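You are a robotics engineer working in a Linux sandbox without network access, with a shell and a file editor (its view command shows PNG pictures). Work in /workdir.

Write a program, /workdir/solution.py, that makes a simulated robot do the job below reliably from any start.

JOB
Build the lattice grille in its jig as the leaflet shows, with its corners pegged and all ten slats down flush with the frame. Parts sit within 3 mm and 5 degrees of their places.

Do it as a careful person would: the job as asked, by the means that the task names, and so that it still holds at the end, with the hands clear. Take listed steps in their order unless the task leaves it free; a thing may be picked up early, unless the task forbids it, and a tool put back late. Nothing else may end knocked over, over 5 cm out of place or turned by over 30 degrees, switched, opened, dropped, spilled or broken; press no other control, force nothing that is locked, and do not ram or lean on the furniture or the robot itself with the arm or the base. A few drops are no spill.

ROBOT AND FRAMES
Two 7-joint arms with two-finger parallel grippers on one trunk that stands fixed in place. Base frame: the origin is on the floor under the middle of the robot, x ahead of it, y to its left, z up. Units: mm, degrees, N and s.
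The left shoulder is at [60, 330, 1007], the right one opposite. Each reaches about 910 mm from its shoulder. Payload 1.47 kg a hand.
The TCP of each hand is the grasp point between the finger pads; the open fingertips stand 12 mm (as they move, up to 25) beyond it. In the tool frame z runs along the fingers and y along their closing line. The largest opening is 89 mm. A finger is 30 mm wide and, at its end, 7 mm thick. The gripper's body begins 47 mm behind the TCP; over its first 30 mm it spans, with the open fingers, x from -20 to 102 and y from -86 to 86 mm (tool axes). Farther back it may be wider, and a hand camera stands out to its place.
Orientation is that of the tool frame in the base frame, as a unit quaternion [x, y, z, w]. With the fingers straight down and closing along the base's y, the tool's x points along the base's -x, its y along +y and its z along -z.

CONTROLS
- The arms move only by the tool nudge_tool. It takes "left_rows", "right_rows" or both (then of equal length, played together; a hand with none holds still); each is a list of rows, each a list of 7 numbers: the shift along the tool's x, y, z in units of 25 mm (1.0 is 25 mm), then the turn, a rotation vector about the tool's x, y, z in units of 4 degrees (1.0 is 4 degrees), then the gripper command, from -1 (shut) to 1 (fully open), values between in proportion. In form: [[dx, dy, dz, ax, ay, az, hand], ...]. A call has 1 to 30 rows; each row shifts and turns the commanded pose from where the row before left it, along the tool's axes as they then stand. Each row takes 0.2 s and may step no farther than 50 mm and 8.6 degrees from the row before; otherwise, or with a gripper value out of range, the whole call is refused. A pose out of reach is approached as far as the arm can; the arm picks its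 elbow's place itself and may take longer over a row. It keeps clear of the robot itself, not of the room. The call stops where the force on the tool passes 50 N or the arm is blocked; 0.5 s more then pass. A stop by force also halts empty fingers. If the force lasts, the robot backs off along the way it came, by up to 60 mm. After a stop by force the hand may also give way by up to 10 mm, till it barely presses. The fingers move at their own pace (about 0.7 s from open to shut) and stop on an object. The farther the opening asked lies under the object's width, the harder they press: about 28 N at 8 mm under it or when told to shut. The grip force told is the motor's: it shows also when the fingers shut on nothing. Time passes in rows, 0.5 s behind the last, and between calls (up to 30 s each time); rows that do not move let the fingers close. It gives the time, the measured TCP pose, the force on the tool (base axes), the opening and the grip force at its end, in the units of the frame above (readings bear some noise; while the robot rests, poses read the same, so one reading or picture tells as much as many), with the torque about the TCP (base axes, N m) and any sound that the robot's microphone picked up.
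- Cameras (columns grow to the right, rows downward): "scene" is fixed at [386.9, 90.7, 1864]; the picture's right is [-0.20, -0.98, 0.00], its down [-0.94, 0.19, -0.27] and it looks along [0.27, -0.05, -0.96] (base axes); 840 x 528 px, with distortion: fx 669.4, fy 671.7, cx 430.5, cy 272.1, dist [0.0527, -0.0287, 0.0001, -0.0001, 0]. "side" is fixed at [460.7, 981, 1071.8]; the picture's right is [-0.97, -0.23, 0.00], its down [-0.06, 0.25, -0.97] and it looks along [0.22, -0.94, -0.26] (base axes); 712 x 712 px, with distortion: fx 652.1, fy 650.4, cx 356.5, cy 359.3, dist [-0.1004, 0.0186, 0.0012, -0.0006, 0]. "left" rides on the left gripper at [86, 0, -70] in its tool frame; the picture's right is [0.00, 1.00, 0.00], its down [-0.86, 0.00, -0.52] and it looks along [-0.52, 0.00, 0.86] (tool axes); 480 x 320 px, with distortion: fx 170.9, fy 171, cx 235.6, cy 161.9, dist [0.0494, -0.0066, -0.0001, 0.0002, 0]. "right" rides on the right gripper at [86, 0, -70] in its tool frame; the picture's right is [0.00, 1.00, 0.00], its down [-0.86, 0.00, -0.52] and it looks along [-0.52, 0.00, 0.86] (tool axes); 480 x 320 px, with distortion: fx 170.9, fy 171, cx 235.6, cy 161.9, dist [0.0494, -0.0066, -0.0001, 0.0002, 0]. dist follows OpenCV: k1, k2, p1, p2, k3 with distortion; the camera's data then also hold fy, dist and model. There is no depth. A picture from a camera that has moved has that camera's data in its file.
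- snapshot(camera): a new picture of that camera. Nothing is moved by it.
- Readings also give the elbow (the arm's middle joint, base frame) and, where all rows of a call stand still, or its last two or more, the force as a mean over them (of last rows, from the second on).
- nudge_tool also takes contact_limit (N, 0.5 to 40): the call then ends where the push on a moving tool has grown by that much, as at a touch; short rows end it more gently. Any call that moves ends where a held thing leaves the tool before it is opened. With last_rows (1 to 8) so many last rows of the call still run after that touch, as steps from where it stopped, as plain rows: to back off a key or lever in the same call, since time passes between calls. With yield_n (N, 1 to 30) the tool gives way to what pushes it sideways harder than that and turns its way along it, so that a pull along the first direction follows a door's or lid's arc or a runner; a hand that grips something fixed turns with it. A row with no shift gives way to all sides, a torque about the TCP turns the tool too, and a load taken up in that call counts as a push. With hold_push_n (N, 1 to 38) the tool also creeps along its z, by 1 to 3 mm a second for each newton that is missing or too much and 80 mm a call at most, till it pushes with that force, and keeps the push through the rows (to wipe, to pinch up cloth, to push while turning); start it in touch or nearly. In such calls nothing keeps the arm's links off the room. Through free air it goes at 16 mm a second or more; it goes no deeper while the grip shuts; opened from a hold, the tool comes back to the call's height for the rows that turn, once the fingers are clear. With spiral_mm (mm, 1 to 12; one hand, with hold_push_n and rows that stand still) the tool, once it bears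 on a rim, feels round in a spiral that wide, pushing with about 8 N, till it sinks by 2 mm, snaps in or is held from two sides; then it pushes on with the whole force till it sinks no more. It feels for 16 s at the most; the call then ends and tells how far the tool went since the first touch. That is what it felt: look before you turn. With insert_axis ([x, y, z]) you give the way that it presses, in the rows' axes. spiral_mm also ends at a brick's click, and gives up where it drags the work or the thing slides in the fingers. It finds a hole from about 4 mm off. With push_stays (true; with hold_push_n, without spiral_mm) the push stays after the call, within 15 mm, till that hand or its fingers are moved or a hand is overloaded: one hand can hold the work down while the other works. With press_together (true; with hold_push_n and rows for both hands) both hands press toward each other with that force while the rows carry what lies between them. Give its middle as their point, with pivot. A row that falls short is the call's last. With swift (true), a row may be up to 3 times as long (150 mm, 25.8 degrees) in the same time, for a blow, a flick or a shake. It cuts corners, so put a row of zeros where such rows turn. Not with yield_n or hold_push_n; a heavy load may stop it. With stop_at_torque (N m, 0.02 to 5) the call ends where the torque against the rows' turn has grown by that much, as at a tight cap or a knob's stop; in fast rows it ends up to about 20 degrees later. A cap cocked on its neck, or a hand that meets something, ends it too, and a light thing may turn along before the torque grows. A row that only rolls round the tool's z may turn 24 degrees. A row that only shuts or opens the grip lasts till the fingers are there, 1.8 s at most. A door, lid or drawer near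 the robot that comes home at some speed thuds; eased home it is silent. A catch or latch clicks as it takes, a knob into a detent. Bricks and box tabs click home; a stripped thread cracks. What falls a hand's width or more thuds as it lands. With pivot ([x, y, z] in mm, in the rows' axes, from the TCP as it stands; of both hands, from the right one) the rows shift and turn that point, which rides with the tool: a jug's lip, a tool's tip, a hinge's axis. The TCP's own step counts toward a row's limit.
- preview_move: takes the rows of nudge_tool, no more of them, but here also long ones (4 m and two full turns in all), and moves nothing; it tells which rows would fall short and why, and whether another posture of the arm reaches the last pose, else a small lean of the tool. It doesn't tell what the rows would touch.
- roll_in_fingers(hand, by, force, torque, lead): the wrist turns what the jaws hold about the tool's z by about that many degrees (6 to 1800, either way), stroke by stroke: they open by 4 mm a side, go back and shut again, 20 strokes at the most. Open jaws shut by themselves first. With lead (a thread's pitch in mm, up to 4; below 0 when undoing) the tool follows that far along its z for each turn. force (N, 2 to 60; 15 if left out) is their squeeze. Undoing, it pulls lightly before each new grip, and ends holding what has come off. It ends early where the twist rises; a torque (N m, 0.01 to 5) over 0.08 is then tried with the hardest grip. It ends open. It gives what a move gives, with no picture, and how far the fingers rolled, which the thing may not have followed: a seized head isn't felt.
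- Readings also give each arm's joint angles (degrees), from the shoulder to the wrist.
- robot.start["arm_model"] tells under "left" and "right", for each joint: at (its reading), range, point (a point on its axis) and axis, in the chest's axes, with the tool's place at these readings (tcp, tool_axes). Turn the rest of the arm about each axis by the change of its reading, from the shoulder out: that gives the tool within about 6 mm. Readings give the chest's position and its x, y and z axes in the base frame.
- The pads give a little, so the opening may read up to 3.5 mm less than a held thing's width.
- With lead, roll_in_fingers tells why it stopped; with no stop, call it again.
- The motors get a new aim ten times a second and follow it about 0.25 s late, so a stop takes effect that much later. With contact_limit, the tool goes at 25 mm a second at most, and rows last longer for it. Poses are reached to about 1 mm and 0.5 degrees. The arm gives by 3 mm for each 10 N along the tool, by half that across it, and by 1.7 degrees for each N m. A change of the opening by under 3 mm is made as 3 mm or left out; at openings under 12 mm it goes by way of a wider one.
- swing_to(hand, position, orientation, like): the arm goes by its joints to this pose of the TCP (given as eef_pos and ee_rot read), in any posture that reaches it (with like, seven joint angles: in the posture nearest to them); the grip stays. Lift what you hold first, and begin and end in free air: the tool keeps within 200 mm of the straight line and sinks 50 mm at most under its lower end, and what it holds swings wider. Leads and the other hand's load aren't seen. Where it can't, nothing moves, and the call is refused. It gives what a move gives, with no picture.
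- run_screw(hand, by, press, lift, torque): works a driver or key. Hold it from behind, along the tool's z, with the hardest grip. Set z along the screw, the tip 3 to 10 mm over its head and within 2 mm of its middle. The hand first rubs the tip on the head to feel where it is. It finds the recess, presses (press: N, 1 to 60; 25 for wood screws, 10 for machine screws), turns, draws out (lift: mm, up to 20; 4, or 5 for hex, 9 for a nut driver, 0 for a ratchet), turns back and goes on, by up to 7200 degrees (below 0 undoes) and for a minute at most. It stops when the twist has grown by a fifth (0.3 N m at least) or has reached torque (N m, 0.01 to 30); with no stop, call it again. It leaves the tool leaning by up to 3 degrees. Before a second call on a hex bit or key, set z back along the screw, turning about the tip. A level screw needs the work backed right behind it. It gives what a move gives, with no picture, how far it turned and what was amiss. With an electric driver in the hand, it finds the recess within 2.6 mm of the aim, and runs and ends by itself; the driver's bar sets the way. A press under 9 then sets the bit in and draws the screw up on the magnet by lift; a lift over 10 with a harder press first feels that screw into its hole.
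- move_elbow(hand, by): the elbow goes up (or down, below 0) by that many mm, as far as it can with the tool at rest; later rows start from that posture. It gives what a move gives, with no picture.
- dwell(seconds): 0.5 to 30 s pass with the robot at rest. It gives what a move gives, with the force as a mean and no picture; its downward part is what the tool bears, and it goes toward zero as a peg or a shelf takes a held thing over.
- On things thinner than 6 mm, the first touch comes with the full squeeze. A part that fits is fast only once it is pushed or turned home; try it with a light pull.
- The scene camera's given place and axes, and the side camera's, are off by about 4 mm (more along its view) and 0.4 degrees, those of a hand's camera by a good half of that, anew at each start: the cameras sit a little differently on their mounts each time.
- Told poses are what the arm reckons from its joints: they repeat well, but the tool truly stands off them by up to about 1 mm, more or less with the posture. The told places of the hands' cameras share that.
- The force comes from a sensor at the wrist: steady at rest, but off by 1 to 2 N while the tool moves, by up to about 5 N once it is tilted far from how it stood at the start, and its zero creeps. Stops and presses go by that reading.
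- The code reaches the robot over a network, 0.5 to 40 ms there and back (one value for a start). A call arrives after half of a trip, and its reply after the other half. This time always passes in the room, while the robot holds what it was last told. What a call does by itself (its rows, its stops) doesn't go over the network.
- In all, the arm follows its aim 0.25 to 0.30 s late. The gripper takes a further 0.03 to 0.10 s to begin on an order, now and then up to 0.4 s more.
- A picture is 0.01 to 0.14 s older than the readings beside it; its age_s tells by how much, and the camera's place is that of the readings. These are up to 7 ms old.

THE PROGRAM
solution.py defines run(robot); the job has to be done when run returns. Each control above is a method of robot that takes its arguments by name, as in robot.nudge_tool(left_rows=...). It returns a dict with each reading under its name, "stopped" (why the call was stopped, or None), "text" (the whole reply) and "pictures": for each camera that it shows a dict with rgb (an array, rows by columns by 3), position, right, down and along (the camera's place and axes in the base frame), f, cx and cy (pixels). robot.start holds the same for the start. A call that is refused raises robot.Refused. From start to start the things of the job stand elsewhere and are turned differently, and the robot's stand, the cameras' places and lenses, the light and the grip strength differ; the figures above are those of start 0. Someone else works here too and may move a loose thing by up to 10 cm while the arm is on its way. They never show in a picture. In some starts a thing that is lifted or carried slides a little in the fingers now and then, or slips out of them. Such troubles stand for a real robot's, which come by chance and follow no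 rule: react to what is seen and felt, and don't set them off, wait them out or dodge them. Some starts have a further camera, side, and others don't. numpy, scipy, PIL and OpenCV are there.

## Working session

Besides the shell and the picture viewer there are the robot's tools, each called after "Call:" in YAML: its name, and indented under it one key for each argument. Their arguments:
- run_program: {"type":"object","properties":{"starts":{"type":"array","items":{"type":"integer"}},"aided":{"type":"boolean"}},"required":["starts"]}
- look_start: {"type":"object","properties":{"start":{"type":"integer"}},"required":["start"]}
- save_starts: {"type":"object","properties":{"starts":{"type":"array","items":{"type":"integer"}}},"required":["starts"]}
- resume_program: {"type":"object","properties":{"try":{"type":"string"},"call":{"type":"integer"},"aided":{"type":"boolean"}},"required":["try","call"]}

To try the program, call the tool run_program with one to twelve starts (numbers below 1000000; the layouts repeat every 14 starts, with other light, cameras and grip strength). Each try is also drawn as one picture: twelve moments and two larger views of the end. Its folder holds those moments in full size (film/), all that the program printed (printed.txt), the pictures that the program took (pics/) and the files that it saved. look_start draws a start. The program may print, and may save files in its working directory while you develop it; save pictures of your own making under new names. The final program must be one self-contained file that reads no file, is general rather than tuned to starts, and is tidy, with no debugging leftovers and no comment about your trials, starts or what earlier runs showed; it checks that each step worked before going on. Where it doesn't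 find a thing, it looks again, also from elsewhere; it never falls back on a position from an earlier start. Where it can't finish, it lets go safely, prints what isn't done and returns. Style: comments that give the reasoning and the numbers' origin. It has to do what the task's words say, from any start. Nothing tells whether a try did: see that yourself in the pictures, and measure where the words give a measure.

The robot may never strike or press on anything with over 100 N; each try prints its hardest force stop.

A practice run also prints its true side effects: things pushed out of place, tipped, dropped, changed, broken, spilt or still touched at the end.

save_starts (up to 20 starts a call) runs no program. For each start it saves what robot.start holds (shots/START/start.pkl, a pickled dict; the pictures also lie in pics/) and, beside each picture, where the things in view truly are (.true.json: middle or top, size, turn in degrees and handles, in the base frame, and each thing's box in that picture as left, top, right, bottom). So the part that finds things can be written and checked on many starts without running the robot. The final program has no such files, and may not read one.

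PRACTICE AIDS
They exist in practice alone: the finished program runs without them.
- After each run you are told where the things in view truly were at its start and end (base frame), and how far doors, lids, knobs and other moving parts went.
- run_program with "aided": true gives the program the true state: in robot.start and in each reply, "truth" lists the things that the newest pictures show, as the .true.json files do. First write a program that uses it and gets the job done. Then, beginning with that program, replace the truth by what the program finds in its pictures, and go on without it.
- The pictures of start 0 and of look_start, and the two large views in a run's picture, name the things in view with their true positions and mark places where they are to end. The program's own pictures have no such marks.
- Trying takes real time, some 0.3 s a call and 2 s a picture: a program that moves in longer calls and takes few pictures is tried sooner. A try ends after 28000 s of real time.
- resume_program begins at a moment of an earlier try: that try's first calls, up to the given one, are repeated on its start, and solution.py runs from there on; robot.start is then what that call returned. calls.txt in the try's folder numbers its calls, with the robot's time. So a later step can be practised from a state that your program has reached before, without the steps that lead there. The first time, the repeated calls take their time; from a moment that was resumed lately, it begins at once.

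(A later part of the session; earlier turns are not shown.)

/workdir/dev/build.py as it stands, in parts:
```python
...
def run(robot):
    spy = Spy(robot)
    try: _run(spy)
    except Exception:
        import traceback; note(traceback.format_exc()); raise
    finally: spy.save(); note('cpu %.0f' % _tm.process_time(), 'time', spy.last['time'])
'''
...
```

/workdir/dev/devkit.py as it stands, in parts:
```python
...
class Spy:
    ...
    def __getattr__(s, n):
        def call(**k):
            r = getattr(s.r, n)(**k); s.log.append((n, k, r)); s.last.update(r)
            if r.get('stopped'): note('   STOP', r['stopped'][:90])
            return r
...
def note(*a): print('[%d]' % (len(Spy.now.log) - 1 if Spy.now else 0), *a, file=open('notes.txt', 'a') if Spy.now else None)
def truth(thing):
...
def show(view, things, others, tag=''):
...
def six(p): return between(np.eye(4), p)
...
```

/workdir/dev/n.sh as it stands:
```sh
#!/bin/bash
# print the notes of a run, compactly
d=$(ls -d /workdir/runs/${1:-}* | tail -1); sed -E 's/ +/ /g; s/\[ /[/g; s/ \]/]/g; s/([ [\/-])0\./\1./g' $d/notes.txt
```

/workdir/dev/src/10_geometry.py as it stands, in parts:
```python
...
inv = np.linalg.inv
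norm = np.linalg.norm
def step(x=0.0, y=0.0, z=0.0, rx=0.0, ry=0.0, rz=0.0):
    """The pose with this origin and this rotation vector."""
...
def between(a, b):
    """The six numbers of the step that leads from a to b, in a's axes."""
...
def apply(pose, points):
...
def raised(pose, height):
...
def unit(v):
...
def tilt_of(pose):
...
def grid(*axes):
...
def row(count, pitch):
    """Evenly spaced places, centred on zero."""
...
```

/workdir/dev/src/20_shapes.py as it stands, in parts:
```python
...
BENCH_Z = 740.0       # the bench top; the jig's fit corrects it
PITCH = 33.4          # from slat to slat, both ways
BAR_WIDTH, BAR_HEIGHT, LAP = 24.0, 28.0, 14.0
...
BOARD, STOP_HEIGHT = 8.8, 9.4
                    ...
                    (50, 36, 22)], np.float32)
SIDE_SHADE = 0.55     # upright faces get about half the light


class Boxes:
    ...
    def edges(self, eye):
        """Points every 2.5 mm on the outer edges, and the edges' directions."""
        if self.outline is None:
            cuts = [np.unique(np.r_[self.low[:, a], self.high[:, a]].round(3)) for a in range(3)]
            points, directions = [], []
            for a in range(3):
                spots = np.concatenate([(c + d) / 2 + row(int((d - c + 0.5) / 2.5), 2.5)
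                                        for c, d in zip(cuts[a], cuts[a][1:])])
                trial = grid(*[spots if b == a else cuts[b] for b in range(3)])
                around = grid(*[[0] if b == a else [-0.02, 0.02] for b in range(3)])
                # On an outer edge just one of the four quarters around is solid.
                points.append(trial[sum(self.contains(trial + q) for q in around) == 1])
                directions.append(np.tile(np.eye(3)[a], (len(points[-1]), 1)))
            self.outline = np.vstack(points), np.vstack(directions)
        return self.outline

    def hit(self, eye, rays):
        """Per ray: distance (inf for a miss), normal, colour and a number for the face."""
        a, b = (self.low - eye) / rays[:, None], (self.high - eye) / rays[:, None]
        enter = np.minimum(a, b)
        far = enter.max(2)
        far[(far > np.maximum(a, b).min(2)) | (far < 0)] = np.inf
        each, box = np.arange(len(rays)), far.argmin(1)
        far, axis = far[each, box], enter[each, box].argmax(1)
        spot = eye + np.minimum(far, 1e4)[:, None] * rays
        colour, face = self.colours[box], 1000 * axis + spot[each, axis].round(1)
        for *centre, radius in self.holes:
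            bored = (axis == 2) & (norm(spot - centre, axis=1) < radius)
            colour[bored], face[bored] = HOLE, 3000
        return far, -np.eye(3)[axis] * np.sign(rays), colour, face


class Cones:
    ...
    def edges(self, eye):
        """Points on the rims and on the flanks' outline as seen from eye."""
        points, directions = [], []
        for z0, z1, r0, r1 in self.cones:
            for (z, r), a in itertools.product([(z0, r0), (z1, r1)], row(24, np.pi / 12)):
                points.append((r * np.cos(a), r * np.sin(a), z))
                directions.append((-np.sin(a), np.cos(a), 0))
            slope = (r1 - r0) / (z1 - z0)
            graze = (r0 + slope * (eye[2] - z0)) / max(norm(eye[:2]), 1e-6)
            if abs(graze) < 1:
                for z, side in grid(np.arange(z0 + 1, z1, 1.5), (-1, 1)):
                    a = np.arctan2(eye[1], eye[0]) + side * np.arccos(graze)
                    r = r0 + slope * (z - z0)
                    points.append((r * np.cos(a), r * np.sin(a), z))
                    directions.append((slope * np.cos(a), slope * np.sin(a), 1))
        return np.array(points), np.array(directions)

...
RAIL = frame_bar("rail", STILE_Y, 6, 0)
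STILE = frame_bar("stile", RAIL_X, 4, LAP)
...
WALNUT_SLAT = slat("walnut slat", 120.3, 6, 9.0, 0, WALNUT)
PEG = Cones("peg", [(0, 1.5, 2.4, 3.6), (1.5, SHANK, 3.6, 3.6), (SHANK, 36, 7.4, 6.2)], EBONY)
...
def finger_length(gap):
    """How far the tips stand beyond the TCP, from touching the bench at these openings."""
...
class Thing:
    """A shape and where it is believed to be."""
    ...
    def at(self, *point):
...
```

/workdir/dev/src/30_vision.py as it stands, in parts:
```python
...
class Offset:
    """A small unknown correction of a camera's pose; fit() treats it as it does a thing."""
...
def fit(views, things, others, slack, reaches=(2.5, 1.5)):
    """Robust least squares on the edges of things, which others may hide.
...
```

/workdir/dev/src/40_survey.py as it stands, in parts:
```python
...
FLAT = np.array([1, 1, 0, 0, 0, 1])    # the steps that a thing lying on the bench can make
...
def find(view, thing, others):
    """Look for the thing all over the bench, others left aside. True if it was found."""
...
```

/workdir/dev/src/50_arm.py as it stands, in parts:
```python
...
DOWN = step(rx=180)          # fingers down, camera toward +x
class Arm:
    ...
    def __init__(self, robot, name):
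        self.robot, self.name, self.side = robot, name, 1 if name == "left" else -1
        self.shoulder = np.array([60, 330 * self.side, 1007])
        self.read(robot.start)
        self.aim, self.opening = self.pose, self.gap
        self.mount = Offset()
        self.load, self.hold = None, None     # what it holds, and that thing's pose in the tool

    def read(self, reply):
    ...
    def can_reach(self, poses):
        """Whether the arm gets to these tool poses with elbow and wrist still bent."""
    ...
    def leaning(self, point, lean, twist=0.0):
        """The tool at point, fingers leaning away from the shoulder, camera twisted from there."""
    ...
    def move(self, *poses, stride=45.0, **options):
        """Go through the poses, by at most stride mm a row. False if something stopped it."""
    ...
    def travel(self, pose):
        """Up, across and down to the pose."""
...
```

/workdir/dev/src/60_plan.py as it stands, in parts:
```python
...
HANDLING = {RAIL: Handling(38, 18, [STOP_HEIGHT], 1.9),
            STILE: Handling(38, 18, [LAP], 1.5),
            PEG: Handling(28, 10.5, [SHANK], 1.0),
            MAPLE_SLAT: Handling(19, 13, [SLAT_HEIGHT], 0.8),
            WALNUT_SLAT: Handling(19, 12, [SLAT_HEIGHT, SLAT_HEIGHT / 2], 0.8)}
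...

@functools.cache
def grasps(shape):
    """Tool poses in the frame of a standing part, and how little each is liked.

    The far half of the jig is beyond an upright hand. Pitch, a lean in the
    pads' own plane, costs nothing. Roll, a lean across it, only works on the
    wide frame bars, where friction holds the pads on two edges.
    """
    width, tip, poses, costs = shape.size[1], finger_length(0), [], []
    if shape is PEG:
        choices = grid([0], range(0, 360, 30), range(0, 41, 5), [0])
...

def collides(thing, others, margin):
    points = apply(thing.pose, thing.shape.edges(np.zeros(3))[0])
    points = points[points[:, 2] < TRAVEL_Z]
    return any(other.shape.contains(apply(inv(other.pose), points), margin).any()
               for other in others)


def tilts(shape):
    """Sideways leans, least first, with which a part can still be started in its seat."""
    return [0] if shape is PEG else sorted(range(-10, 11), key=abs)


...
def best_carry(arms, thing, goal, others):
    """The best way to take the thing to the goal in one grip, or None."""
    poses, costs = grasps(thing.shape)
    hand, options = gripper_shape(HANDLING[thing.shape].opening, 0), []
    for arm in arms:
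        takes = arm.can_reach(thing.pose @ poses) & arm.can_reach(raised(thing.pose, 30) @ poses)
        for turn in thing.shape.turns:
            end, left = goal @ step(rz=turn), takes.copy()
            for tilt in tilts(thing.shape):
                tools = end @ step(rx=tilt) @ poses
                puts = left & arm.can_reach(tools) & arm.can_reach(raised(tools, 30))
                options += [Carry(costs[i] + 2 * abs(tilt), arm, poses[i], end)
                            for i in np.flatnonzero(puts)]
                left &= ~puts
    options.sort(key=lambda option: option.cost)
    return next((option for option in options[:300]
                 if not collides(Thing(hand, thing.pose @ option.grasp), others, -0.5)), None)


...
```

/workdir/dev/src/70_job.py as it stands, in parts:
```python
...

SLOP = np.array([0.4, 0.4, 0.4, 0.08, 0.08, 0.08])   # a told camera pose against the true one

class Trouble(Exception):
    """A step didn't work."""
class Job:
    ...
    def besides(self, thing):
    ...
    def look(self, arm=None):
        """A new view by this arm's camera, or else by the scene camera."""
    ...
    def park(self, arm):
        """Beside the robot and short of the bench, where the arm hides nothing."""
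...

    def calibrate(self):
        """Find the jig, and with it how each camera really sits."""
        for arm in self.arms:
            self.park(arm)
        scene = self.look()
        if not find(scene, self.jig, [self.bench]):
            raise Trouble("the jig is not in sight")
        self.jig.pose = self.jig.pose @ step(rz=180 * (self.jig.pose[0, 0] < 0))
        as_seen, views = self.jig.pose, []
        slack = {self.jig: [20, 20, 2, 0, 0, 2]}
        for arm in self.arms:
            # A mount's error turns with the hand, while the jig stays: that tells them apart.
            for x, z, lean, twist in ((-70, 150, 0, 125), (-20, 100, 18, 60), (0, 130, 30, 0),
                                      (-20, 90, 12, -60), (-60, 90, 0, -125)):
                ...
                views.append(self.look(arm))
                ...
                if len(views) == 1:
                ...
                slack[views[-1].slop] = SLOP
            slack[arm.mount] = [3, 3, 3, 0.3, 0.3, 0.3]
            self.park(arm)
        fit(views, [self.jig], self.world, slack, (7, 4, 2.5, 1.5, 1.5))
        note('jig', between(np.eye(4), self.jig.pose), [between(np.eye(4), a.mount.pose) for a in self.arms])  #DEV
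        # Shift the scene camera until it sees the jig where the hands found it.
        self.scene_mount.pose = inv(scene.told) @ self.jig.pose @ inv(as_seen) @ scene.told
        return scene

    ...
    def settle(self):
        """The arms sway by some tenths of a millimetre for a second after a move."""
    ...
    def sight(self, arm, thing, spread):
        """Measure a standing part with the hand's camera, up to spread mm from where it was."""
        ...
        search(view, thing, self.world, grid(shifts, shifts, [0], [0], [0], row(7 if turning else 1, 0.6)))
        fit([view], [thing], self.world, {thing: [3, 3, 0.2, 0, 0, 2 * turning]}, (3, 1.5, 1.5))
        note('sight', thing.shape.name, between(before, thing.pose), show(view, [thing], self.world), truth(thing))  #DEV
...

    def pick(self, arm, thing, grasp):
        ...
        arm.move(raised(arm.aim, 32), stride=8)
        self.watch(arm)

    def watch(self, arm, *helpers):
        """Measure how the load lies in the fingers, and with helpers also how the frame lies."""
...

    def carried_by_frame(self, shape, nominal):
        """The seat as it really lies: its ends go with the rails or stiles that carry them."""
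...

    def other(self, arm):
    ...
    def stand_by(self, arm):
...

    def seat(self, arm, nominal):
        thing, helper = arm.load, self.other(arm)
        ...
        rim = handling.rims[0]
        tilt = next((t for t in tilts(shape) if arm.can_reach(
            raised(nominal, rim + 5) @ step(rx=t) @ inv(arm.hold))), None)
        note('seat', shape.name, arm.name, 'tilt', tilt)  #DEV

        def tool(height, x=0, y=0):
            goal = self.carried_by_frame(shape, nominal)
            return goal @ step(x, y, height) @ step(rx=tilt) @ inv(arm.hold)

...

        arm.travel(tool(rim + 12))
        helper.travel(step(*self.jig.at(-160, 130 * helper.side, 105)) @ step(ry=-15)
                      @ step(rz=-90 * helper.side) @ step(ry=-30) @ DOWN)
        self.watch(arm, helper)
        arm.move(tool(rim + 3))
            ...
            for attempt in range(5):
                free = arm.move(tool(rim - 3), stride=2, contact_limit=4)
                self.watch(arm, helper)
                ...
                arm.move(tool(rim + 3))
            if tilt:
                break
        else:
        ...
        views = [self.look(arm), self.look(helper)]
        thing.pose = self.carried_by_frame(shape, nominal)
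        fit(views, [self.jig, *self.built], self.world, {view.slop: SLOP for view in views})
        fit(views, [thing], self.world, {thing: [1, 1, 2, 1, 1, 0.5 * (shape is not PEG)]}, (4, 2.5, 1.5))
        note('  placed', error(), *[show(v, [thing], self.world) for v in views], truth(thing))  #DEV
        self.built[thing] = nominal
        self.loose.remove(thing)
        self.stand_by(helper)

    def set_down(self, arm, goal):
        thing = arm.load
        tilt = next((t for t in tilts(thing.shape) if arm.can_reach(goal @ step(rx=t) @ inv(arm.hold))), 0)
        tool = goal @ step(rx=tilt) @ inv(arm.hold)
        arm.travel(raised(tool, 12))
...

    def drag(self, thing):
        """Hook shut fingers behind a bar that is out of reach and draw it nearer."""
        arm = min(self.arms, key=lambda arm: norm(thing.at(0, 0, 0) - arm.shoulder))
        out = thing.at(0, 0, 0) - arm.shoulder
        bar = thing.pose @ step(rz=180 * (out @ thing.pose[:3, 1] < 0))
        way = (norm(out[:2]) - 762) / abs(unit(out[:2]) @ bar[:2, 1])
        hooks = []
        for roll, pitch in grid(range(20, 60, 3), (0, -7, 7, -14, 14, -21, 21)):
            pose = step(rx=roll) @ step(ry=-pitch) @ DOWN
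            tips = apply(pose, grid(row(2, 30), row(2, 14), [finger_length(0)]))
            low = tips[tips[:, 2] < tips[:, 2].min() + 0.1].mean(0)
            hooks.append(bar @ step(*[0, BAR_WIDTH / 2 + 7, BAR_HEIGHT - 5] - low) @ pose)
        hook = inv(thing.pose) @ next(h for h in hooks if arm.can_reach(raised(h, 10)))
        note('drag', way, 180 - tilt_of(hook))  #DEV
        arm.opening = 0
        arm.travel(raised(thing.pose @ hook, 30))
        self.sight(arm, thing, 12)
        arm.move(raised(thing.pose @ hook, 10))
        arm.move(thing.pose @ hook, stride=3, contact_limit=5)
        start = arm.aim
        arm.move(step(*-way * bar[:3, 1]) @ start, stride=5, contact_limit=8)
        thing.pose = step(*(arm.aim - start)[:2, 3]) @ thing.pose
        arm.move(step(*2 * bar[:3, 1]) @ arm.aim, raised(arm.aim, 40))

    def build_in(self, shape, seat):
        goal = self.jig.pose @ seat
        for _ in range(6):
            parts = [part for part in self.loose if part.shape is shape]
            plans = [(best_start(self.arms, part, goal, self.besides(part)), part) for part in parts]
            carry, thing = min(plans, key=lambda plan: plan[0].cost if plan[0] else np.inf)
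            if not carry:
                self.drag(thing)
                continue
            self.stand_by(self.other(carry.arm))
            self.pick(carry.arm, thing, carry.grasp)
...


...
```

```bash
cd /workdir/dev; python - <<'E'
p='src/60_plan.py'; s=open(p).read()
a=s.index('@functools.cache'); b=s.index('def collides')
s=s[:a]+'''def grasp_pose(shape, offset, turn, pitch, roll):
    """The tool in the frame of a standing part. Pitch leans it in the pads' plane, roll across."""
    pose, tip = step(rz=turn) @ step(rx=roll) @ step(ry=-pitch) @ DOWN, finger_length(0)
    # The pads' corners are rounded by 4 mm; a pitched pad holds near its lower one.
    lowest = apply(pose, grid(row(2, 23), row(2, shape.size[1]), [tip - 4]))[:, 2].min() - 4
    x, y, _ = apply(pose, (-9 * min(pitch / 25, 1), 0, tip - 7))
    return step(offset - x, -y, shape.size[2] - HANDLING[shape].bite - lowest) @ pose


@functools.cache
def grasps(shape):
    """Ways to take a part: the tool before and after the fingers shut, and a cost for each.

    The far half of the bench is beyond an upright hand, so the hand has to
    lean. Pitch does no harm. Roll tips the part over into line with the pads,
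    which only the frame bars are free to do.
    """
    if shape is PEG:
        ways = grid([0], range(0, 360, 30), range(0, 41, 5), [0])
    else:
        rolls = range(-18, 19, 3) if shape in (RAIL, STILE) else [0]
        ways = grid(row(5 if shape.size[0] > 220 else 3, PITCH), (0, 180), range(0, 46, 5), rolls)
    offset, _, pitch, roll = ways.T
    return (np.array([grasp_pose(shape, *way) for way in ways]),
            np.array([grasp_pose(shape, *way[:3], 0) for way in ways]),
            abs(roll) / 2 + abs(pitch - 10) / 10 + (offset / 30) ** 2)


'''+s[b:]
a=s.index('def tilts'); b=s.index('Carry =')
s=s[:a]+'''@functools.cache
def tilts(shape):
    """Sideways leans, least first, with which a part still starts in its seat: (angle, step)."""
    most = {PEG: 0, RAIL: 18, STILE: 18}.get(shape, 9)
    pivot = step(z=shape.size[1] / 12)    # so that the overhanging flank takes up any error
    return [(angle, pivot @ step(rx=angle) @ inv(pivot))
            for angle in sorted(range(-most, most + 1), key=abs)]


'''+s[b:]
s=s.replace("poses, costs = grasps(thing.shape)","poses, holds, costs = grasps(thing.shape)")
s=s.replace('''            for tilt in tilts(thing.shape):
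                tools = end @ step(rx=tilt) @ poses''','''            for angle, tilt in tilts(thing.shape):
                tools = end @ tilt @ holds''').replace("2 * abs(tilt)","2 * abs(angle)")
open(p,'w').write(s)
p='src/70_job.py'; s=open(p).read()
s=s.replace('''        tilt = next((t for t in tilts(shape) if arm.can_reach(
            raised(nominal, rim + 5) @ step(rx=t) @ inv(arm.hold))), None)
        note('seat', shape.name, arm.name, 'tilt', tilt)  #DEV''','''        angle, tilt = self.least_tilt(arm, raised(nominal, rim))
        note('seat', shape.name, arm.name, 'tilt', angle)  #DEV''')
s=s.replace("step(x, y, height) @ step(rx=tilt)","step(x, y, height) @ tilt").replace("            if tilt:\n","            if angle:\n")
s=s.replace('''        tilt = next((t for t in tilts(thing.shape) if arm.can_reach(goal @ step(rx=t) @ inv(arm.hold))), 0)
        tool = goal @ step(rx=tilt) @ inv(arm.hold)''','''        tool = goal @ self.least_tilt(arm, goal)[1] @ inv(arm.hold)''')
s=s.replace('''    def seat(self''','''    def least_tilt(self, arm, goal):
        for angle, tilt in tilts(arm.load.shape):
            if arm.can_reach(goal @ tilt @ inv(arm.hold)):
                return angle, tilt
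        raise Trouble(f"the {arm.load.shape.name} has turned too far in the fingers")

    def seat(self''')
s=s.replace("tool(rim - 3)","tool(rim - 4)")
s=s.replace("slack = {self.jig: [20, 20, 2, 0, 0, 2]}","slack, heights = {self.jig: [20, 20, 0, 0, 0, 2]}, []")
s=s.replace('''            slack[arm.mount] = [3, 3, 3, 0.3, 0.3, 0.3]
            self.park(arm)
''','''            slack[arm.mount] = [3, 3, 3, 0.3, 0.3, 0.3]
            heights.append(self.feel_board(arm))
            self.park(arm)
        note('heights', np.array(heights))  #DEV
        for thing in self.jig, self.bench:
            thing.pose = raised(thing.pose, np.mean(heights) - BOARD - BENCH_Z)
''')
s=s.replace('''    def calibrate(self):''','''    def feel_board(self, arm):
        """The height of the jig's board. Pictures can't tell it from a mount's error along z."""
        touch = arm.leaning(self.jig.at(-50, 40 * arm.side, BOARD + finger_length(20)), 0)
        arm.opening = 20
        arm.travel(raised(touch, 12))
        if arm.move(raised(touch, -8), stride=1.5, contact_limit=3):
            raise Trouble("the jig's board is not at the height of the bench")
        self.settle()
        note('touch', arm.force)  #DEV
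        return arm.pose[2, 3] - finger_length(20)

    def calibrate(self):''')
open(p,'w').write(s)
E
sed -i 's/^    except Exception:/    except Exception:/; s/note(traceback.format_exc()); raise/note(traceback.format_exc(limit=-3))/' build.py; python build.py UPTO=8
```

```text
1121 lines
```

Call:
run_program:
  starts: [0]
  aided: true

```text
start 0: the program ran to its end; ended at 231 s after 151 calls; force stops 0; side effects: none; picture: runs/010_start0/film.png
truly, at the start (base frame, mm): long frame rail middle [684.0, 205.0, 754.0], turned 2.0 degrees; short frame stile middle [800.0, -324.0, 754.0], turned -95.0 degrees; long frame rail middle [676.0, 285.0, 754.0], turned -14.0 degrees; short frame stile middle [888.0, -194.0, 754.0], turned -102.0 degrees; maple slat middle [541.0, -259.0, 758.0], turned -86.0 degrees; maple slat middle [579.0, -256.0, 758.0], turned -86.0 degrees; maple slat middle [617.0, -254.0, 758.0], turned -86.0 degrees; maple slat middle [655.0, -251.0, 758.0], turned -86.0 degrees; maple slat middle [692.0, -248.0, 758.0], turned -86.0 degrees; maple slat middle [730.0, -246.0, 758.0], turned -86.0 degrees; walnut slat middle [689.0, 482.0, 758.0], turned 6.0 degrees; walnut slat middle [694.0, 444.0, 758.0], turned 6.0 degrees; walnut slat middle [698.0, 406.0, 758.0], turned 6.0 degrees; walnut slat middle [702.0, 369.0, 758.0], turned 6.0 degrees; corner peg middle [578.0, 40.0, 761.0], turned -93.0 degrees; corner peg middle [576.0, -6.0, 761.0], turned -93.0 degrees
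truly, at the end (base frame, mm): long frame rail middle [826.0, 19.0, 763.0], turned 90.0 degrees; short frame stile middle [735.0, 144.0, 763.0], turned -180.0 degrees; long frame rail middle [644.0, 19.0, 763.0], turned -90.0 degrees; short frame stile middle [826.0, -169.0, 754.0], turned -149.0 degrees; maple slat middle [541.0, -259.0, 758.0], turned -86.0 degrees; maple slat middle [579.0, -256.0, 758.0], turned -86.0 degrees; maple slat middle [617.0, -254.0, 758.0], turned -86.0 degrees; maple slat middle [654.0, -251.0, 758.0], turned -86.0 degrees; maple slat middle [692.0, -248.0, 758.0], turned -86.0 degrees; maple slat middle [729.0, -246.0, 758.0], turned -86.0 degrees; walnut slat middle [689.0, 482.0, 758.0], turned 6.0 degrees; walnut slat middle [694.0, 444.0, 758.0], turned 6.0 degrees; walnut slat middle [698.0, 406.0, 758.0], turned 6.0 degrees; walnut slat middle [702.0, 369.0, 758.0], turned 6.0 degrees; corner peg middle [578.0, 40.0, 761.0], turned -93.0 degrees; corner peg middle [576.0, -6.0, 761.0], turned -93.0 degrees
```

```bash
cd /workdir; dev/n.sh
```

```text
[15] STOP stopped in row 12 (left hand): the force on the tool changed by as much as was asked; the 
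[16] touch [-.3 . .3]
[29] STOP stopped in row 13 (right hand): the force on the tool changed by as much as was asked; the
[30] touch [.1 -.5 .2]
[31] heights [748.57 747.57]
[31] jig [734.97 20.19 739.27 -. . .09] [array([.37, -.42, -1.45, -.04, .05, .1]), array([1.19, 2.46, .84, -.01, -.07, -.31])]
[31] == checkpoint 31 built 0
[35] sight rail [.15 .13 -.28 -. -. .25] #1 238/.99/.13 true[-.01 -1.2 1.01] y2 t0
[38] sight rail [-.07 .14 -.15 -. -. -.03] #2 212/.98/.16 true[.06 -1.34 1.17] y2 t0
[40] gap 23.9 [1. -.7 1.4]
[43] held [.26 .13 .24 -.92 .27 -.15] #3 120/.98/.14
[43] seat rail right tilt -18
[48] held [.19 -.94 -.46 .9 -.34 -.1] #4 118/.95/.10 #5 262/.68/.07
[52] held [-.23 .01 .17 -. .03 .01] #6 120/.94/.13 #7 260/.65/.06
[52] above [-.61 -.63 12.7 -17.83 .05 -.25]
[57] held [.11 -.15 -.15 .41 -.22 -.03] #8 126/.92/.10 #9 262/.69/.08
[57] dipped [.06 -1.05 6.02 -17.53 -.1 -.1] [2.3 -.8 1.3]
[62] placed [-.15 .01 -.19 -.66 -.03 -.12] #10 184/.89/.11 #11 208/.89/.11 true[-.2 -.17 1.12] y90 t0
[63] == checkpoint 63 built 1
[67] sight rail [.25 .21 -.26 -. . .06] #12 260/1.00/.19 true[.44 -.37 .99] y-14 t0
[70] sight rail [-.26 -.24 -.16 . . .01] #13 224/.99/.20 true[.75 -.2 1.15] y-14 t0
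[72] gap 23.9 [.1 -.2 .8]
[75] held [-.49 .65 -.01 .56 .54 .1] #14 108/.99/.15
[75] seat rail left tilt 0
[80] held [.19 -.4 .27 -.02 -.51 .09] #15 108/.95/.21 #16 130/.65/.21
[84] held [.23 .04 -.04 -.01 .03 .03] #17 110/.94/.21 #18 122/.68/.20
[84] above [.47 -.44 13.41 .26 -.16 .14]
[89] held [-.05 -.61 .28 -.94 -.07 .01] #19 107/.95/.18 #20 112/.74/.17
[89] dipped [.42 -.45 6.58 -.68 -.07 .15] [.1 -.2 -1.]
[93] held [.11 .37 -.05 .3 .09 .02] #21 108/.96/.19 #22 83/.98/.21
[93] down [.52 -.18 .13 -.37 .02 .09] [-.5 -.2 2.8]
[98] placed [.41 .43 -.12 .97 .05 .03] #23 232/.91/.16 #24 108/.93/.19 true[.24 -.61 1.05] y-90 t0
[99] == checkpoint 99 built 2
[103] sight stile [-.67 -.88 -.07 . -. .01] #25 209/.97/.11 true[.73 -.92 .8] y-95 t0
[106] sight stile [-.06 -.06 -.01 . -. .07] #26 199/.96/.18 true[.79 -.99 .82] y-95 t0
[108] gap 23.9 [-.1 -.6 2.5]
[111] held [.37 2.14 .94 5.55 -.51 .14] #27 117/.98/.10
[111] seat stile right tilt 0
[116] held [.15 -.61 .44 .3 .13 -.36] #28 110/.94/.13 #29 -
[120] held [-.31 -.95 -.07 -1.25 .5 .] #30 110/.93/.14 #31 -
[120] above [-.29 -1.06 16.8 -1.38 .57 .02]
[125] held [-.11 1.05 -.5 .86 .01 -.03] #32 109/.93/.12 #33 -
[125] dipped [.09 1.09 16.77 .81 .1 .13] [.8 -.5 -.5]
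[130] held [.46 -.22 .21 -.56 -.17 .05] #34 109/.94/.14 #35 -
[130] dipped [.17 -.31 10.27 -.47 .07 .13] [.6 -.3 -.5]
[134] held [.04 .81 -.12 1.57 -.15 .15] #36 107/.93/.11 #37 -
[134] down [.47 .61 -.25 1.18 -.08 .13] [.4 -.7 2.3]
[139] placed [.6 -.2 -.52 -.68 -.72 .07] #38 168/.83/.20 #39 14/1.00/.12 true[-.01 -.77 1.45] y-180 t0
[140] == checkpoint 140 built 3
[140] drag 83.42032986539428 37.36176820572044
[143] sight stile [-.43 -1.57 . . -. -1.01] #40 131/.57/.49 true[.63 -.62 .73] y-102 t0
[151] sight stile [-10.92 3.92 -.01 . -. .53] #41 159/.08/.44 true[14.1 -2.27 .74] y-149 t0
[151] Traceback (most recent call last):
 File "solution.py", line 1048, in build_in
 self.pick(carry.arm, thing, carry.grasp)
 ~~~~~~~~~^^^^^^^^^^^^^^^^^^^^^^^^^^^^^^^
 File "solution.py", line 906, in pick
 self.sight(arm, thing, 12)
 ~~~~~~~~~~^^^^^^^^^^^^^^^^
 File "solution.py", line 900, in sight
 raise Trouble(f"the {thing.shape.name} is not where it was")
<run_path>.Trouble: the stile is not where it was

[151] cpu 20 time 230.6
```

```bash
cd /workdir; python dev/mont.py dev/out/a.png 2 0.75 runs/010_start0/seen/{008,009,030,031,040,041}.jpg
```

```text
(no output)
```

View /workdir/dev/out/a.png

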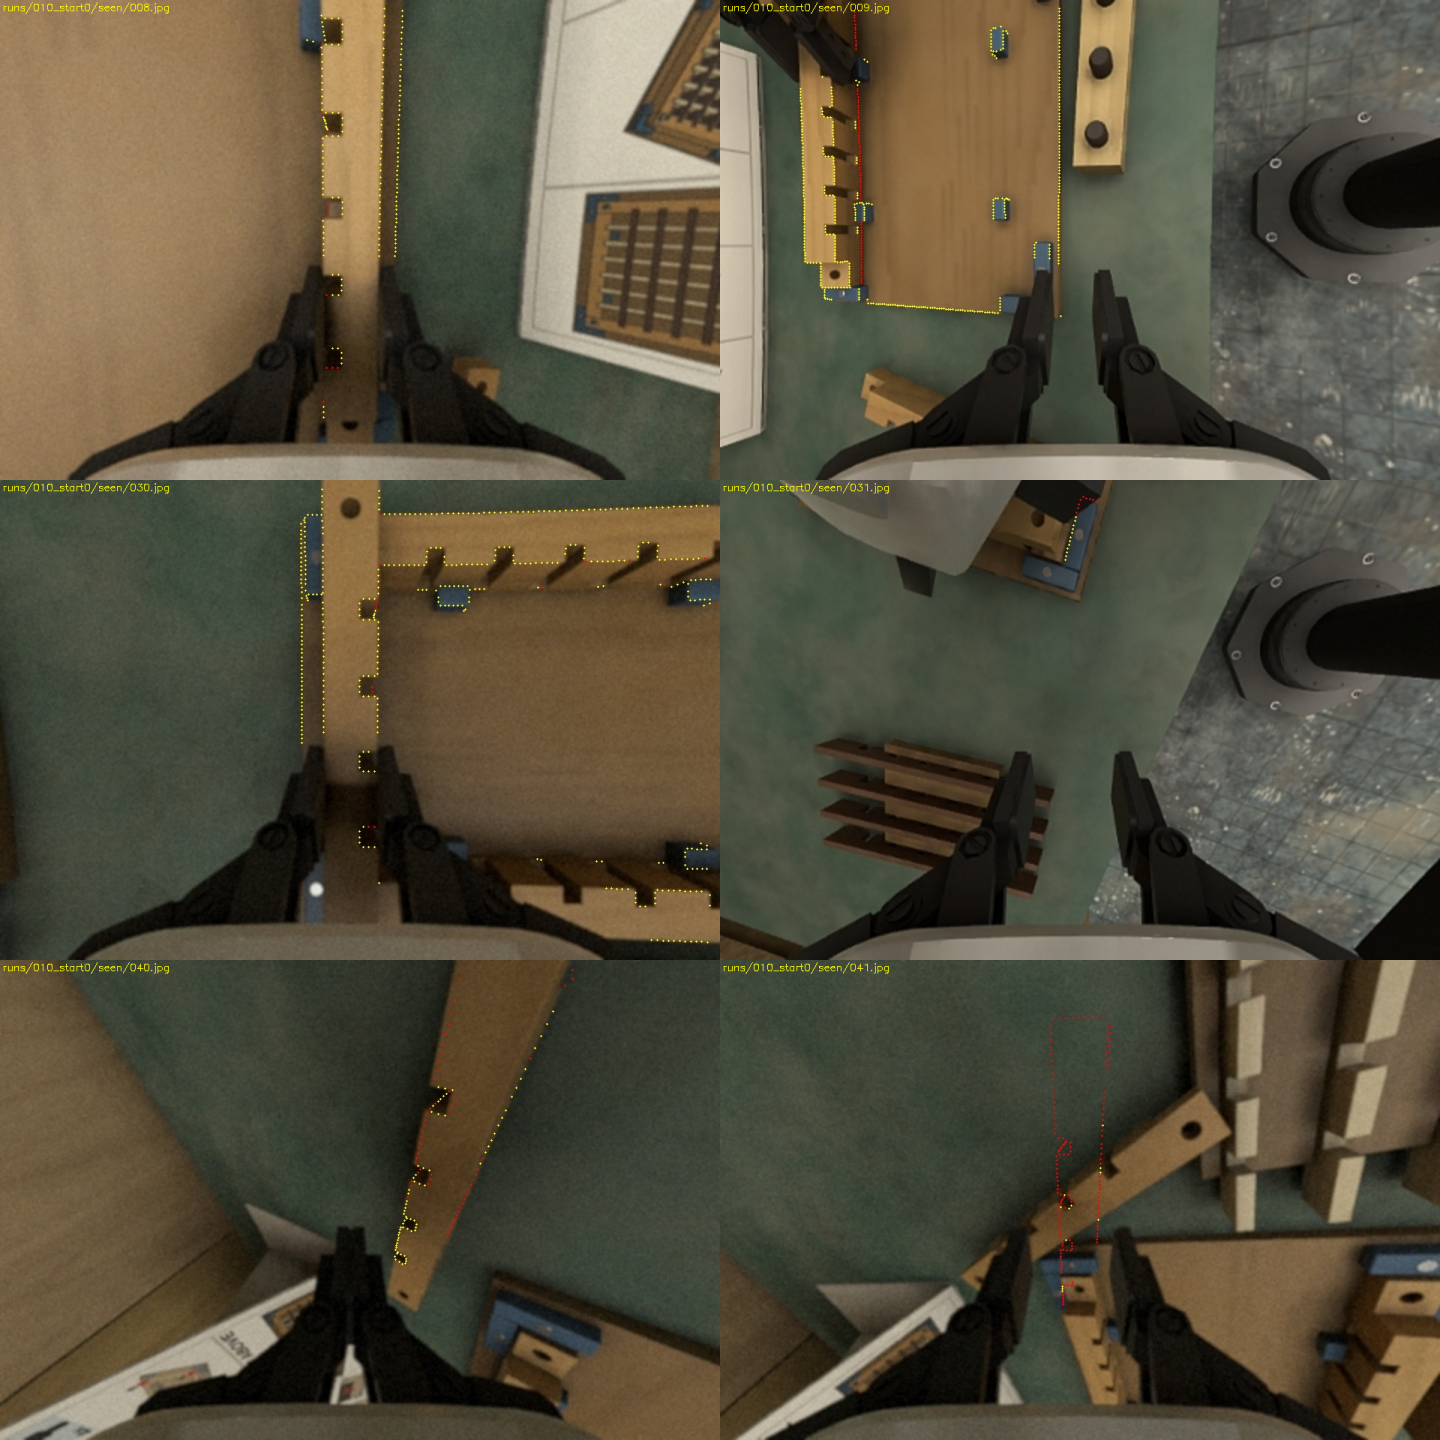

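```bash
cd /workdir/dev; python - <<'E'
p='src/20_shapes.py'; s=open(p).read()
s=s.replace('''            self.outline = np.vstack(points), np.vstack(directions)
''','''            for *centre, radius in self.holes:
                points.append(centre + radius * CIRCLE)
                directions.append(np.cross([0, 0, 1], CIRCLE))
            self.outline = np.vstack(points), np.vstack(directions)
''')
s=s.replace('''SIDE_SHADE = 0.55     # upright faces get about half the light
''','''SIDE_SHADE = 0.55     # upright faces get about half the light
CIRCLE = np.array([step(rz=angle)[:3, 0] for angle in row(24, 15)])
''')
s=s.replace('''            for (z, r), a in itertools.product([(z0, r0), (z1, r1)], row(24, np.pi / 12)):
                points.append((r * np.cos(a), r * np.sin(a), z))
                directions.append((-np.sin(a), np.cos(a), 0))
''','''            for z, r in (z0, r0), (z1, r1):
                points.extend(r * CIRCLE + [0, 0, z])
                directions.extend(np.cross([0, 0, 1], CIRCLE))
''')
open(p,'w').write(s)
p='src/60_plan.py'; s=open(p).read()
s=s.replace('''    return step(offset - x, -y, shape.size[2] - HANDLING[shape].bite - lowest) @ pose
''','''    depth = HANDLING[shape].bite + abs(roll) / 6      # so that the higher pad gets a hold too
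    return step(offset - x, -y, shape.size[2] - depth - lowest) @ pose
''')
open(p,'w').write(s)
p='src/70_job.py'; s=open(p).read()
s=s.replace("SLOP = np.array([0.4, 0.4, 0.4, 0.08, 0.08, 0.08])","SLOP = np.array([0.7, 0.7, 0.7, 0.15, 0.15, 0.15])")
s=s.replace("[3, 3, 0.2, 0, 0, 2 * turning]","[3, 3, 0.6, 0, 0, 2 * turning]")
a=s.index('    def watch('); b=s.index('    def carried_by_frame')
s=s[:a]+'''    def views_of_frame(self, arms):
        """Views by these arms, each tied to the jig; they also show if a bar has shifted."""
        self.settle()
        views = [self.look(arm) for arm in arms]
        bars = [part for part in self.built if part.shape in (RAIL, STILE)]
        fit(views, bars + [self.jig], self.world,
            {view.slop: SLOP for view in views} | {bar: [0.2, 0.2, 0, 0, 0, 0.1] for bar in bars},
            (4, 2.5, 1.5))
        return views

    def watch(self, arm, views):
        """Measure how the load lies in the fingers."""
        thing = arm.load
        before = thing.pose = views[0].pose @ inv(views[0].told @ arm.mount.pose) @ arm.pose @ arm.hold
        askew = abs(np.degrees(arm.hold[1, 2]))
        slack = {PEG: [2, 2, 2, 4, 4, 0], RAIL: [3, 3, 3, askew, 3, 1], STILE: [3, 3, 3, askew, 3, 1]}.get(thing.shape, [2, 1, 2, 0.1, 3, 0.5])
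        fit(views, [thing], self.world, {thing: slack}, (6, 4, 2.5, 1.5))
        arm.bias = views[0].pose @ inv(views[0].told @ arm.mount.pose)
        arm.hold = inv(arm.bias @ arm.pose) @ thing.pose
        note('  held', between(before, thing.pose), *[show(v, [thing, self.jig, *self.built], self.world) for v in views])  #DEV

'''+s[b:]
s=s.replace("        self.watch(arm)\n","        self.settle()\n        self.watch(arm, [self.look(arm)])\n")
s=s.replace("self.watch(arm, helper)","self.watch(arm, self.views_of_frame(eyes))")
s=s.replace('''        helper.travel(step(*self.jig.at(-160, 130 * helper.side, 105)) @ step(ry=-15)
                      @ step(rz=-90 * helper.side) @ step(ry=-30) @ DOWN)
''','''        eyes = [arm]
        if shape is WALNUT_SLAT:
            helper.travel(step(*self.jig.at(-160, 130 * helper.side, 105)) @ step(ry=-15)
                          @ step(rz=-90 * helper.side) @ step(ry=-30) @ DOWN)
            eyes.append(helper)
''')
s=s.replace("return goal @ step(x, y, height) @ tilt @ inv(arm.hold)","return inv(arm.bias) @ goal @ step(x, y, height) @ tilt @ inv(arm.hold)")
s=s.replace('''        self.settle()
        views = [self.look(arm), self.look(helper)]
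        thing.pose = self.carried_by_frame(shape, nominal)
        fit(views, [self.jig, *self.built], self.world, {view.slop: SLOP for view in views})
        fit(views, [thing], self.world, {thing: [1, 1, 2, 1, 1, 0.5 * (shape is not PEG)]}, (4, 2.5, 1.5))''','''        thing.pose = self.carried_by_frame(shape, nominal)
        views = self.views_of_frame(eyes)
        fit(views, [thing], self.world, {thing: [1, 1, 2, 0.1, 1, 0.5 * (shape is not PEG)]}, (4, 2.5, 1.5))''')
s=s.replace('''        self.built[thing] = nominal
''','''        thing.pose = nominal @ step(*between(nominal, thing.pose) * FLAT)
        self.built[thing] = nominal
''')
a=s.index('    def drag('); b=s.index('    def build_in')
s=s[:a]+'''    def drag(self, thing):
        """Hook shut fingers behind a bar that is out of reach and draw it nearer."""
        middle = thing.at(0, 0, 0)
        arm = min(self.arms, key=lambda arm: norm(middle - arm.shoulder))
        bar = thing.pose @ step(rz=180 * ((middle - arm.shoulder) @ thing.pose[:3, 1] < 0))
        ways = []
        for slant in row(7, 10):      # friction lets the fingers pull up to 30 degrees askew
            for length in range(5, 125, 5):
                way = -length * (bar @ step(rz=slant))[:3, 1]
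                if collides(Thing(thing.shape, step(*way[:2], 7) @ thing.pose), self.besides(thing), 6):
                    break
                ways.append((abs(norm((middle + way - arm.shoulder)[:2]) - 775) + abs(slant) / 2, slant, way))
        _, slant, way = min(ways, key=lambda way: way[0])
        hooks = []
        for roll, pitch in sorted(grid(range(20, 60, 2), row(9, 7)), key=lambda a: a[0] + abs(a[1]) / 2):
            pose = step(rx=roll) @ step(ry=-pitch) @ DOWN
            tips = apply(pose, grid(row(2, 24), row(2, 14), [finger_length(0)]))
            low = tips[tips[:, 2] < tips[:, 2].min() + 0.1].mean(0)
            behind = [-BAR_WIDTH / 2 * np.tan(np.radians(slant)), BAR_WIDTH / 2 + 7, BAR_HEIGHT - 5]
            hooks.append(bar @ step(*behind - low) @ pose)
        hook = inv(thing.pose) @ next(h for h in hooks if arm.can_reach(raised(h, 10)))
        note('drag', way, slant, 180 - tilt_of(hook))  #DEV
        self.stand_by(self.other(arm))
        arm.opening = 0
        arm.travel(raised(thing.pose @ hook, 30))
        self.sight(arm, thing, 12)
        arm.move(raised(thing.pose @ hook, 10))
        arm.move(thing.pose @ hook, stride=3, contact_limit=5)
        start = arm.aim
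        arm.move(step(*way + 3 * unit(way)) @ start, stride=5, contact_limit=6)
        thing.pose = step(*(arm.aim - start)[:2, 3]) @ thing.pose
        arm.move(step(*2 * bar[:3, 1]) @ arm.aim, raised(arm.aim, 40))

'''+s[b:]
open(p,'w').write(s)
p='src/50_arm.py'; s=open(p).read()
s=s.replace('''        self.mount = Offset()
''','''        self.mount = Offset()
        self.bias = np.eye(4)     # from its told pose to its true one, as last seen over the jig
''')
open(p,'w').write(s)
E
sed -i "s/r\['stopped'\]\[:90\]/r['stopped'][:60].replace('stopped in ', '').replace('the force on the tool changed by', 'touch')/" devkit.py
python build.py UPTO=10 "RESUME='010_start0',140"
```

```text
1147 lines
```

Call:
resume_program:
  try: "010_start0"
  call: 140
  aided: true

```text
start 0: the program ran to its end; ended at 236 s after 13 calls; force stops 0; side effects: none; picture: runs/011_start0/film.png
truly, at the start (base frame, mm): long frame rail middle [684.0, 205.0, 754.0], turned 2.0 degrees; short frame stile middle [800.0, -324.0, 754.0], turned -95.0 degrees; long frame rail middle [676.0, 285.0, 754.0], turned -14.0 degrees; short frame stile middle [888.0, -194.0, 754.0], turned -102.0 degrees; maple slat middle [541.0, -259.0, 758.0], turned -86.0 degrees; maple slat middle [579.0, -256.0, 758.0], turned -86.0 degrees; maple slat middle [617.0, -254.0, 758.0], turned -86.0 degrees; maple slat middle [655.0, -251.0, 758.0], turned -86.0 degrees; maple slat middle [692.0, -248.0, 758.0], turned -86.0 degrees; maple slat middle [730.0, -246.0, 758.0], turned -86.0 degrees; walnut slat middle [689.0, 482.0, 758.0], turned 6.0 degrees; walnut slat middle [694.0, 444.0, 758.0], turned 6.0 degrees; walnut slat middle [698.0, 406.0, 758.0], turned 6.0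 degrees; walnut slat middle [702.0, 369.0, 758.0], turned 6.0 degrees; corner peg middle [578.0, 40.0, 761.0], turned -93.0 degrees; corner peg middle [576.0, -6.0, 761.0], turned -93.0 degrees
truly, at the end (base frame, mm): long frame rail middle [826.0, 19.0, 763.0], turned 90.0 degrees; short frame stile middle [735.0, 144.0, 763.0], turned -180.0 degrees; long frame rail middle [644.0, 19.0, 763.0], turned -90.0 degrees; short frame stile middle [868.0, -191.0, 754.0], turned -93.0 degrees; maple slat middle [541.0, -259.0, 758.0], turned -86.0 degrees; maple slat middle [579.0, -256.0, 758.0], turned -86.0 degrees; maple slat middle [617.0, -254.0, 758.0], turned -86.0 degrees; maple slat middle [655.0, -251.0, 758.0], turned -86.0 degrees; maple slat middle [692.0, -248.0, 758.0], turned -86.0 degrees; maple slat middle [730.0, -246.0, 758.0], turned -86.0 degrees; walnut slat middle [689.0, 482.0, 758.0], turned 6.0 degrees; walnut slat middle [694.0, 444.0, 758.0], turned 6.0 degrees; walnut slat middle [698.0, 406.0, 758.0], turned 6.0 degrees; walnut slat middle [702.0, 369.0, 758.0], turned 6.0 degrees; corner peg middle [578.0, 40.0, 761.0], turned -93.0 degrees; corner peg middle [576.0, -6.0, 761.0], turned -93.0 degrees
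```

```bash
cd /workdir; dev/n.sh
```

```text
[0] == checkpoint 140 built 3
[0] drag [-19.58 4.05 -.] .0 39.99999999999997
[4] sight stile [-.32 -1.22 -.39 . . .2] #1 169/.83/.24 true[.31 -.44 1.12] y-102 t0
[13] sight stile [.43 6.48 .01 -. -. 5.84] #2 220/.37/.35 true[-3.43 -.41 1.11] y-93 t0
[13] Traceback (most recent call last):
 File "solution.py", line 1073, in build_in
 self.pick(carry.arm, thing, carry.grasp)
 ~~~~~~~~~^^^^^^^^^^^^^^^^^^^^^^^^^^^^^^^
 File "solution.py", line 912, in pick
 self.sight(arm, thing, 12)
 ~~~~~~~~~~^^^^^^^^^^^^^^^^
 File "solution.py", line 906, in sight
 raise Trouble(f"the {thing.shape.name} is not where it was")
<run_path>.Trouble: the stile is not where it was

[13] cpu 1 time 235.9
```

```bash
cd /workdir/dev; python - <<'E'
p='src/70_job.py'; s=open(p).read()
a=s.index('    def drag('); b=s.index('    def build_in')
s=s[:a]+'''    def relocate(self, thing):
        for arm in self.arms:
            self.park(arm)
        if not find(self.look(), thing, self.besides(thing)):
            raise Trouble(f"a {thing.shape.name} is not in sight")

    def drag(self, thing):
        """Hook shut fingers behind a bar that is out of reach and draw it a step nearer."""
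        arm = min(self.arms, key=lambda arm: norm(thing.at(0, 0, 0) - arm.shoulder))
        out = (thing.at(0, 0, 0) - arm.shoulder)[:2]
        flip = step(rz=180 * (out @ thing.pose[:2, 1] < 0))
        bar = thing.pose @ flip
        loose = [other for other in self.besides(thing) if other not in (self.bench, self.jig)]
        lengths = [length for length in np.arange(np.clip(norm(out) - 785, 15, 35), 5, -5)
                   if not collides(Thing(thing.shape, bar @ step(y=-length)), loose, 5)]
        hooks = []
        for roll, pitch in sorted(grid(range(20, 58, 2), row(7, 7)), key=lambda a: a[0] + 2 * abs(a[1])):
            pose = step(rx=roll) @ step(ry=-pitch) @ DOWN
            tips = apply(pose, grid(row(2, 24), row(2, 14), [finger_length(0)]))
            low = tips[tips[:, 2] < tips[:, 2].min() + 0.1].mean(0)
            hooks.append(flip @ step(*[0, BAR_WIDTH / 2 + 7, BAR_HEIGHT - 5] - low) @ pose)
        hook = next(hook for hook in hooks if arm.can_reach(raised(thing.pose @ hook, 10)))
        note('drag', lengths[0], 180 - tilt_of(hook))  #DEV
        self.stand_by(self.other(arm))
        arm.opening = 0
        arm.travel(raised(thing.pose @ hook, 30))
        self.sight(arm, thing, 12)
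        arm.move(raised(thing.pose @ hook, 10))
        arm.move(thing.pose @ hook, stride=3, contact_limit=5)
        arm.move(step(*-(lengths[0] + 3) * bar[:3, 1]) @ arm.aim, stride=5, contact_limit=6)
        arm.move(step(*2 * bar[:3, 1]) @ arm.aim, raised(arm.aim, 40))
        self.relocate(thing)
        note('dragged', six(thing.pose), truth(thing))  #DEV

'''+s[b:]
open(p,'w').write(s)
E
python build.py UPTO=10 "RESUME='010_start0',140"
```

```text
1148 lines
```

Call:
resume_program:
  try: "010_start0"
  call: 140
  aided: true

```text
start 0: the program ran to its end; ended at 314 s after 73 calls; force stops 0; side effects: grille peg is still touched; picture: runs/012_start0/film.png
truly, at the start (base frame, mm): long frame rail middle [684.0, 205.0, 754.0], turned 2.0 degrees; short frame stile middle [800.0, -324.0, 754.0], turned -95.0 degrees; long frame rail middle [676.0, 285.0, 754.0], turned -14.0 degrees; short frame stile middle [888.0, -194.0, 754.0], turned -102.0 degrees; maple slat middle [541.0, -259.0, 758.0], turned -86.0 degrees; maple slat middle [579.0, -256.0, 758.0], turned -86.0 degrees; maple slat middle [617.0, -254.0, 758.0], turned -86.0 degrees; maple slat middle [655.0, -251.0, 758.0], turned -86.0 degrees; maple slat middle [692.0, -248.0, 758.0], turned -86.0 degrees; maple slat middle [730.0, -246.0, 758.0], turned -86.0 degrees; walnut slat middle [689.0, 482.0, 758.0], turned 6.0 degrees; walnut slat middle [694.0, 444.0, 758.0], turned 6.0 degrees; walnut slat middle [698.0, 406.0, 758.0], turned 6.0 degrees; walnut slat middle [702.0, 369.0, 758.0], turned 6.0 degrees; corner peg middle [578.0, 40.0, 761.0], turned -93.0 degrees; corner peg middle [576.0, -6.0, 761.0], turned -93.0 degrees
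truly, at the end (base frame, mm): long frame rail middle [826.0, 19.0, 763.0], turned 90.0 degrees; short frame stile middle [735.0, 145.0, 763.0], turned 180.0 degrees; long frame rail middle [643.0, 20.0, 763.0], turned -90.0 degrees; short frame stile middle [732.0, -106.0, 771.0], turned 0.0 degrees; maple slat middle [541.0, -259.0, 758.0], turned -86.0 degrees; maple slat middle [579.0, -256.0, 758.0], turned -86.0 degrees; maple slat middle [617.0, -254.0, 758.0], turned -86.0 degrees; maple slat middle [655.0, -251.0, 758.0], turned -86.0 degrees; maple slat middle [692.0, -248.0, 758.0], turned -86.0 degrees; maple slat middle [730.0, -246.0, 758.0], turned -86.0 degrees; walnut slat middle [689.0, 482.0, 758.0], turned 6.0 degrees; walnut slat middle [694.0, 444.0, 758.0], turned 6.0 degrees; walnut slat middle [698.0, 406.0, 758.0], turned 6.0 degrees; walnut slat middle [702.0, 369.0, 758.0], turned 6.0 degrees; corner peg middle [578.0, 40.0, 761.0], turned -93.0 degrees; corner peg middle [576.0, -6.0, 761.0], turned -93.0 degrees
```

```bash
cd /workdir; dev/n.sh
```

```text
[0] == checkpoint 140 built 3
[0] drag 35.0 39.99999999999997
[4] sight stile [-.33 -1.06 -.48 . . .21] #1 169/.83/.27 true[.16 -.42 1.21] y-102 t0
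[11] dragged [857.65 -188.66 738.79 -. -. -103.51] true[-.65 -.34 1.21] y-104 t0
[15] sight stile [-.44 -.86 .63 -. -. .16] #2 176/.98/.12 true[.09 -.97 .58] y-104 t0
[18] sight stile [-.25 -.21 -.22 . . -.05] #3 219/.87/.16 true[.24 -1.27 .8] y-104 t0
[20] gap 23.9 [.4 .3 2.9]
[23] held [-.19 6.51 2.29 12.85 .09 .07] #4 137/.99/.16
[25] STOP row 5 (right hand): the force on the tool changed
[31] sight stile [.74 .15 -.2 . . .34] #5 211/.93/.17 true[-.14 -.39 1.14] y-90 t0
[34] sight stile [.22 .04 -.1 . . -.13] #6 188/.93/.15 true[-.18 -.17 1.23] y-90 t0
[36] gap 23.9 [-.6 -.5 1.2]
[39] held [-.13 -2.36 .58 . .24 -.25] #7 113/.97/.22
[39] seat stile left tilt 0
[42] held [-.08 .36 .23 . 1.26 .27] #8 105/.96/.29
[45] held [.17 .21 -.38 . -.11 .04] #9 103/.98/.28
[45] above [-2.84 -1.21 16.04 .18 -.17 -.19]
[49] held [-.92 -.1 .85 . 1.52 .05] #10 93/.97/.23
[49] dipped [-3.45 -1.51 11.34 .08 1.6 -.22] [.6 -.5 1.3]
[53] held [.36 .08 -.54 . .3 -.07] #11 93/.96/.19
[53] dipped [-3.41 -1.05 10.96 -.21 .63 -.26] [.6 -.7 1.6]
[54] STOP row 3 (left hand): the force on the tool changed 
[56] held [-.59 -.01 -.32 . 1.17 .06] #12 99/.96/.12
[56] down [-3.46 -.09 8.6 .05 1.68 -.21] [-.6 2.2 -1.6]
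[60] placed [-2.31 .01 2. .01 1.41 -.07] #13 188/.90/.19 true[-1.22 -.8 6.94] y0 t4
[61] == checkpoint 201 built 4
[65] sight peg [-.52 .14 -.01 -. . .] #14 20/.90/.27 true[5.46 91.7 .75] y-93 t0
[68] sight peg [.18 .27 -.08 -. -. .] #15 22/.86/.50 true[5.72 91.51 .83] y-93 t0
[70] gap 14.8 [-.3 -.2 1.4]
[73] held [3.39 .31 -.79 -.68 -6.49 -.] #16 46/.96/.15
[73] Traceback (most recent call last):
 File "solution.py", line 1076, in build_in
 return self.seat(carry.arm, carry.goal)
 ~~~~~~~~~^^^^^^^^^^^^^^^^^^^^^^^
 File "solution.py", line 974, in seat
 angle, tilt = self.least_tilt(arm, raised(nominal, rim))
 ~~~~~~~~~~~~~~~^^^^^^^^^^^^^^^^^^^^^^^^^^^
 File "solution.py", line 968, in least_tilt
 raise Trouble(f"the {arm.load.shape.name} has turned too far in the fingers")
<run_path>.Trouble: the peg has turned too far in the fingers

[73] cpu 5 time 314.4
```

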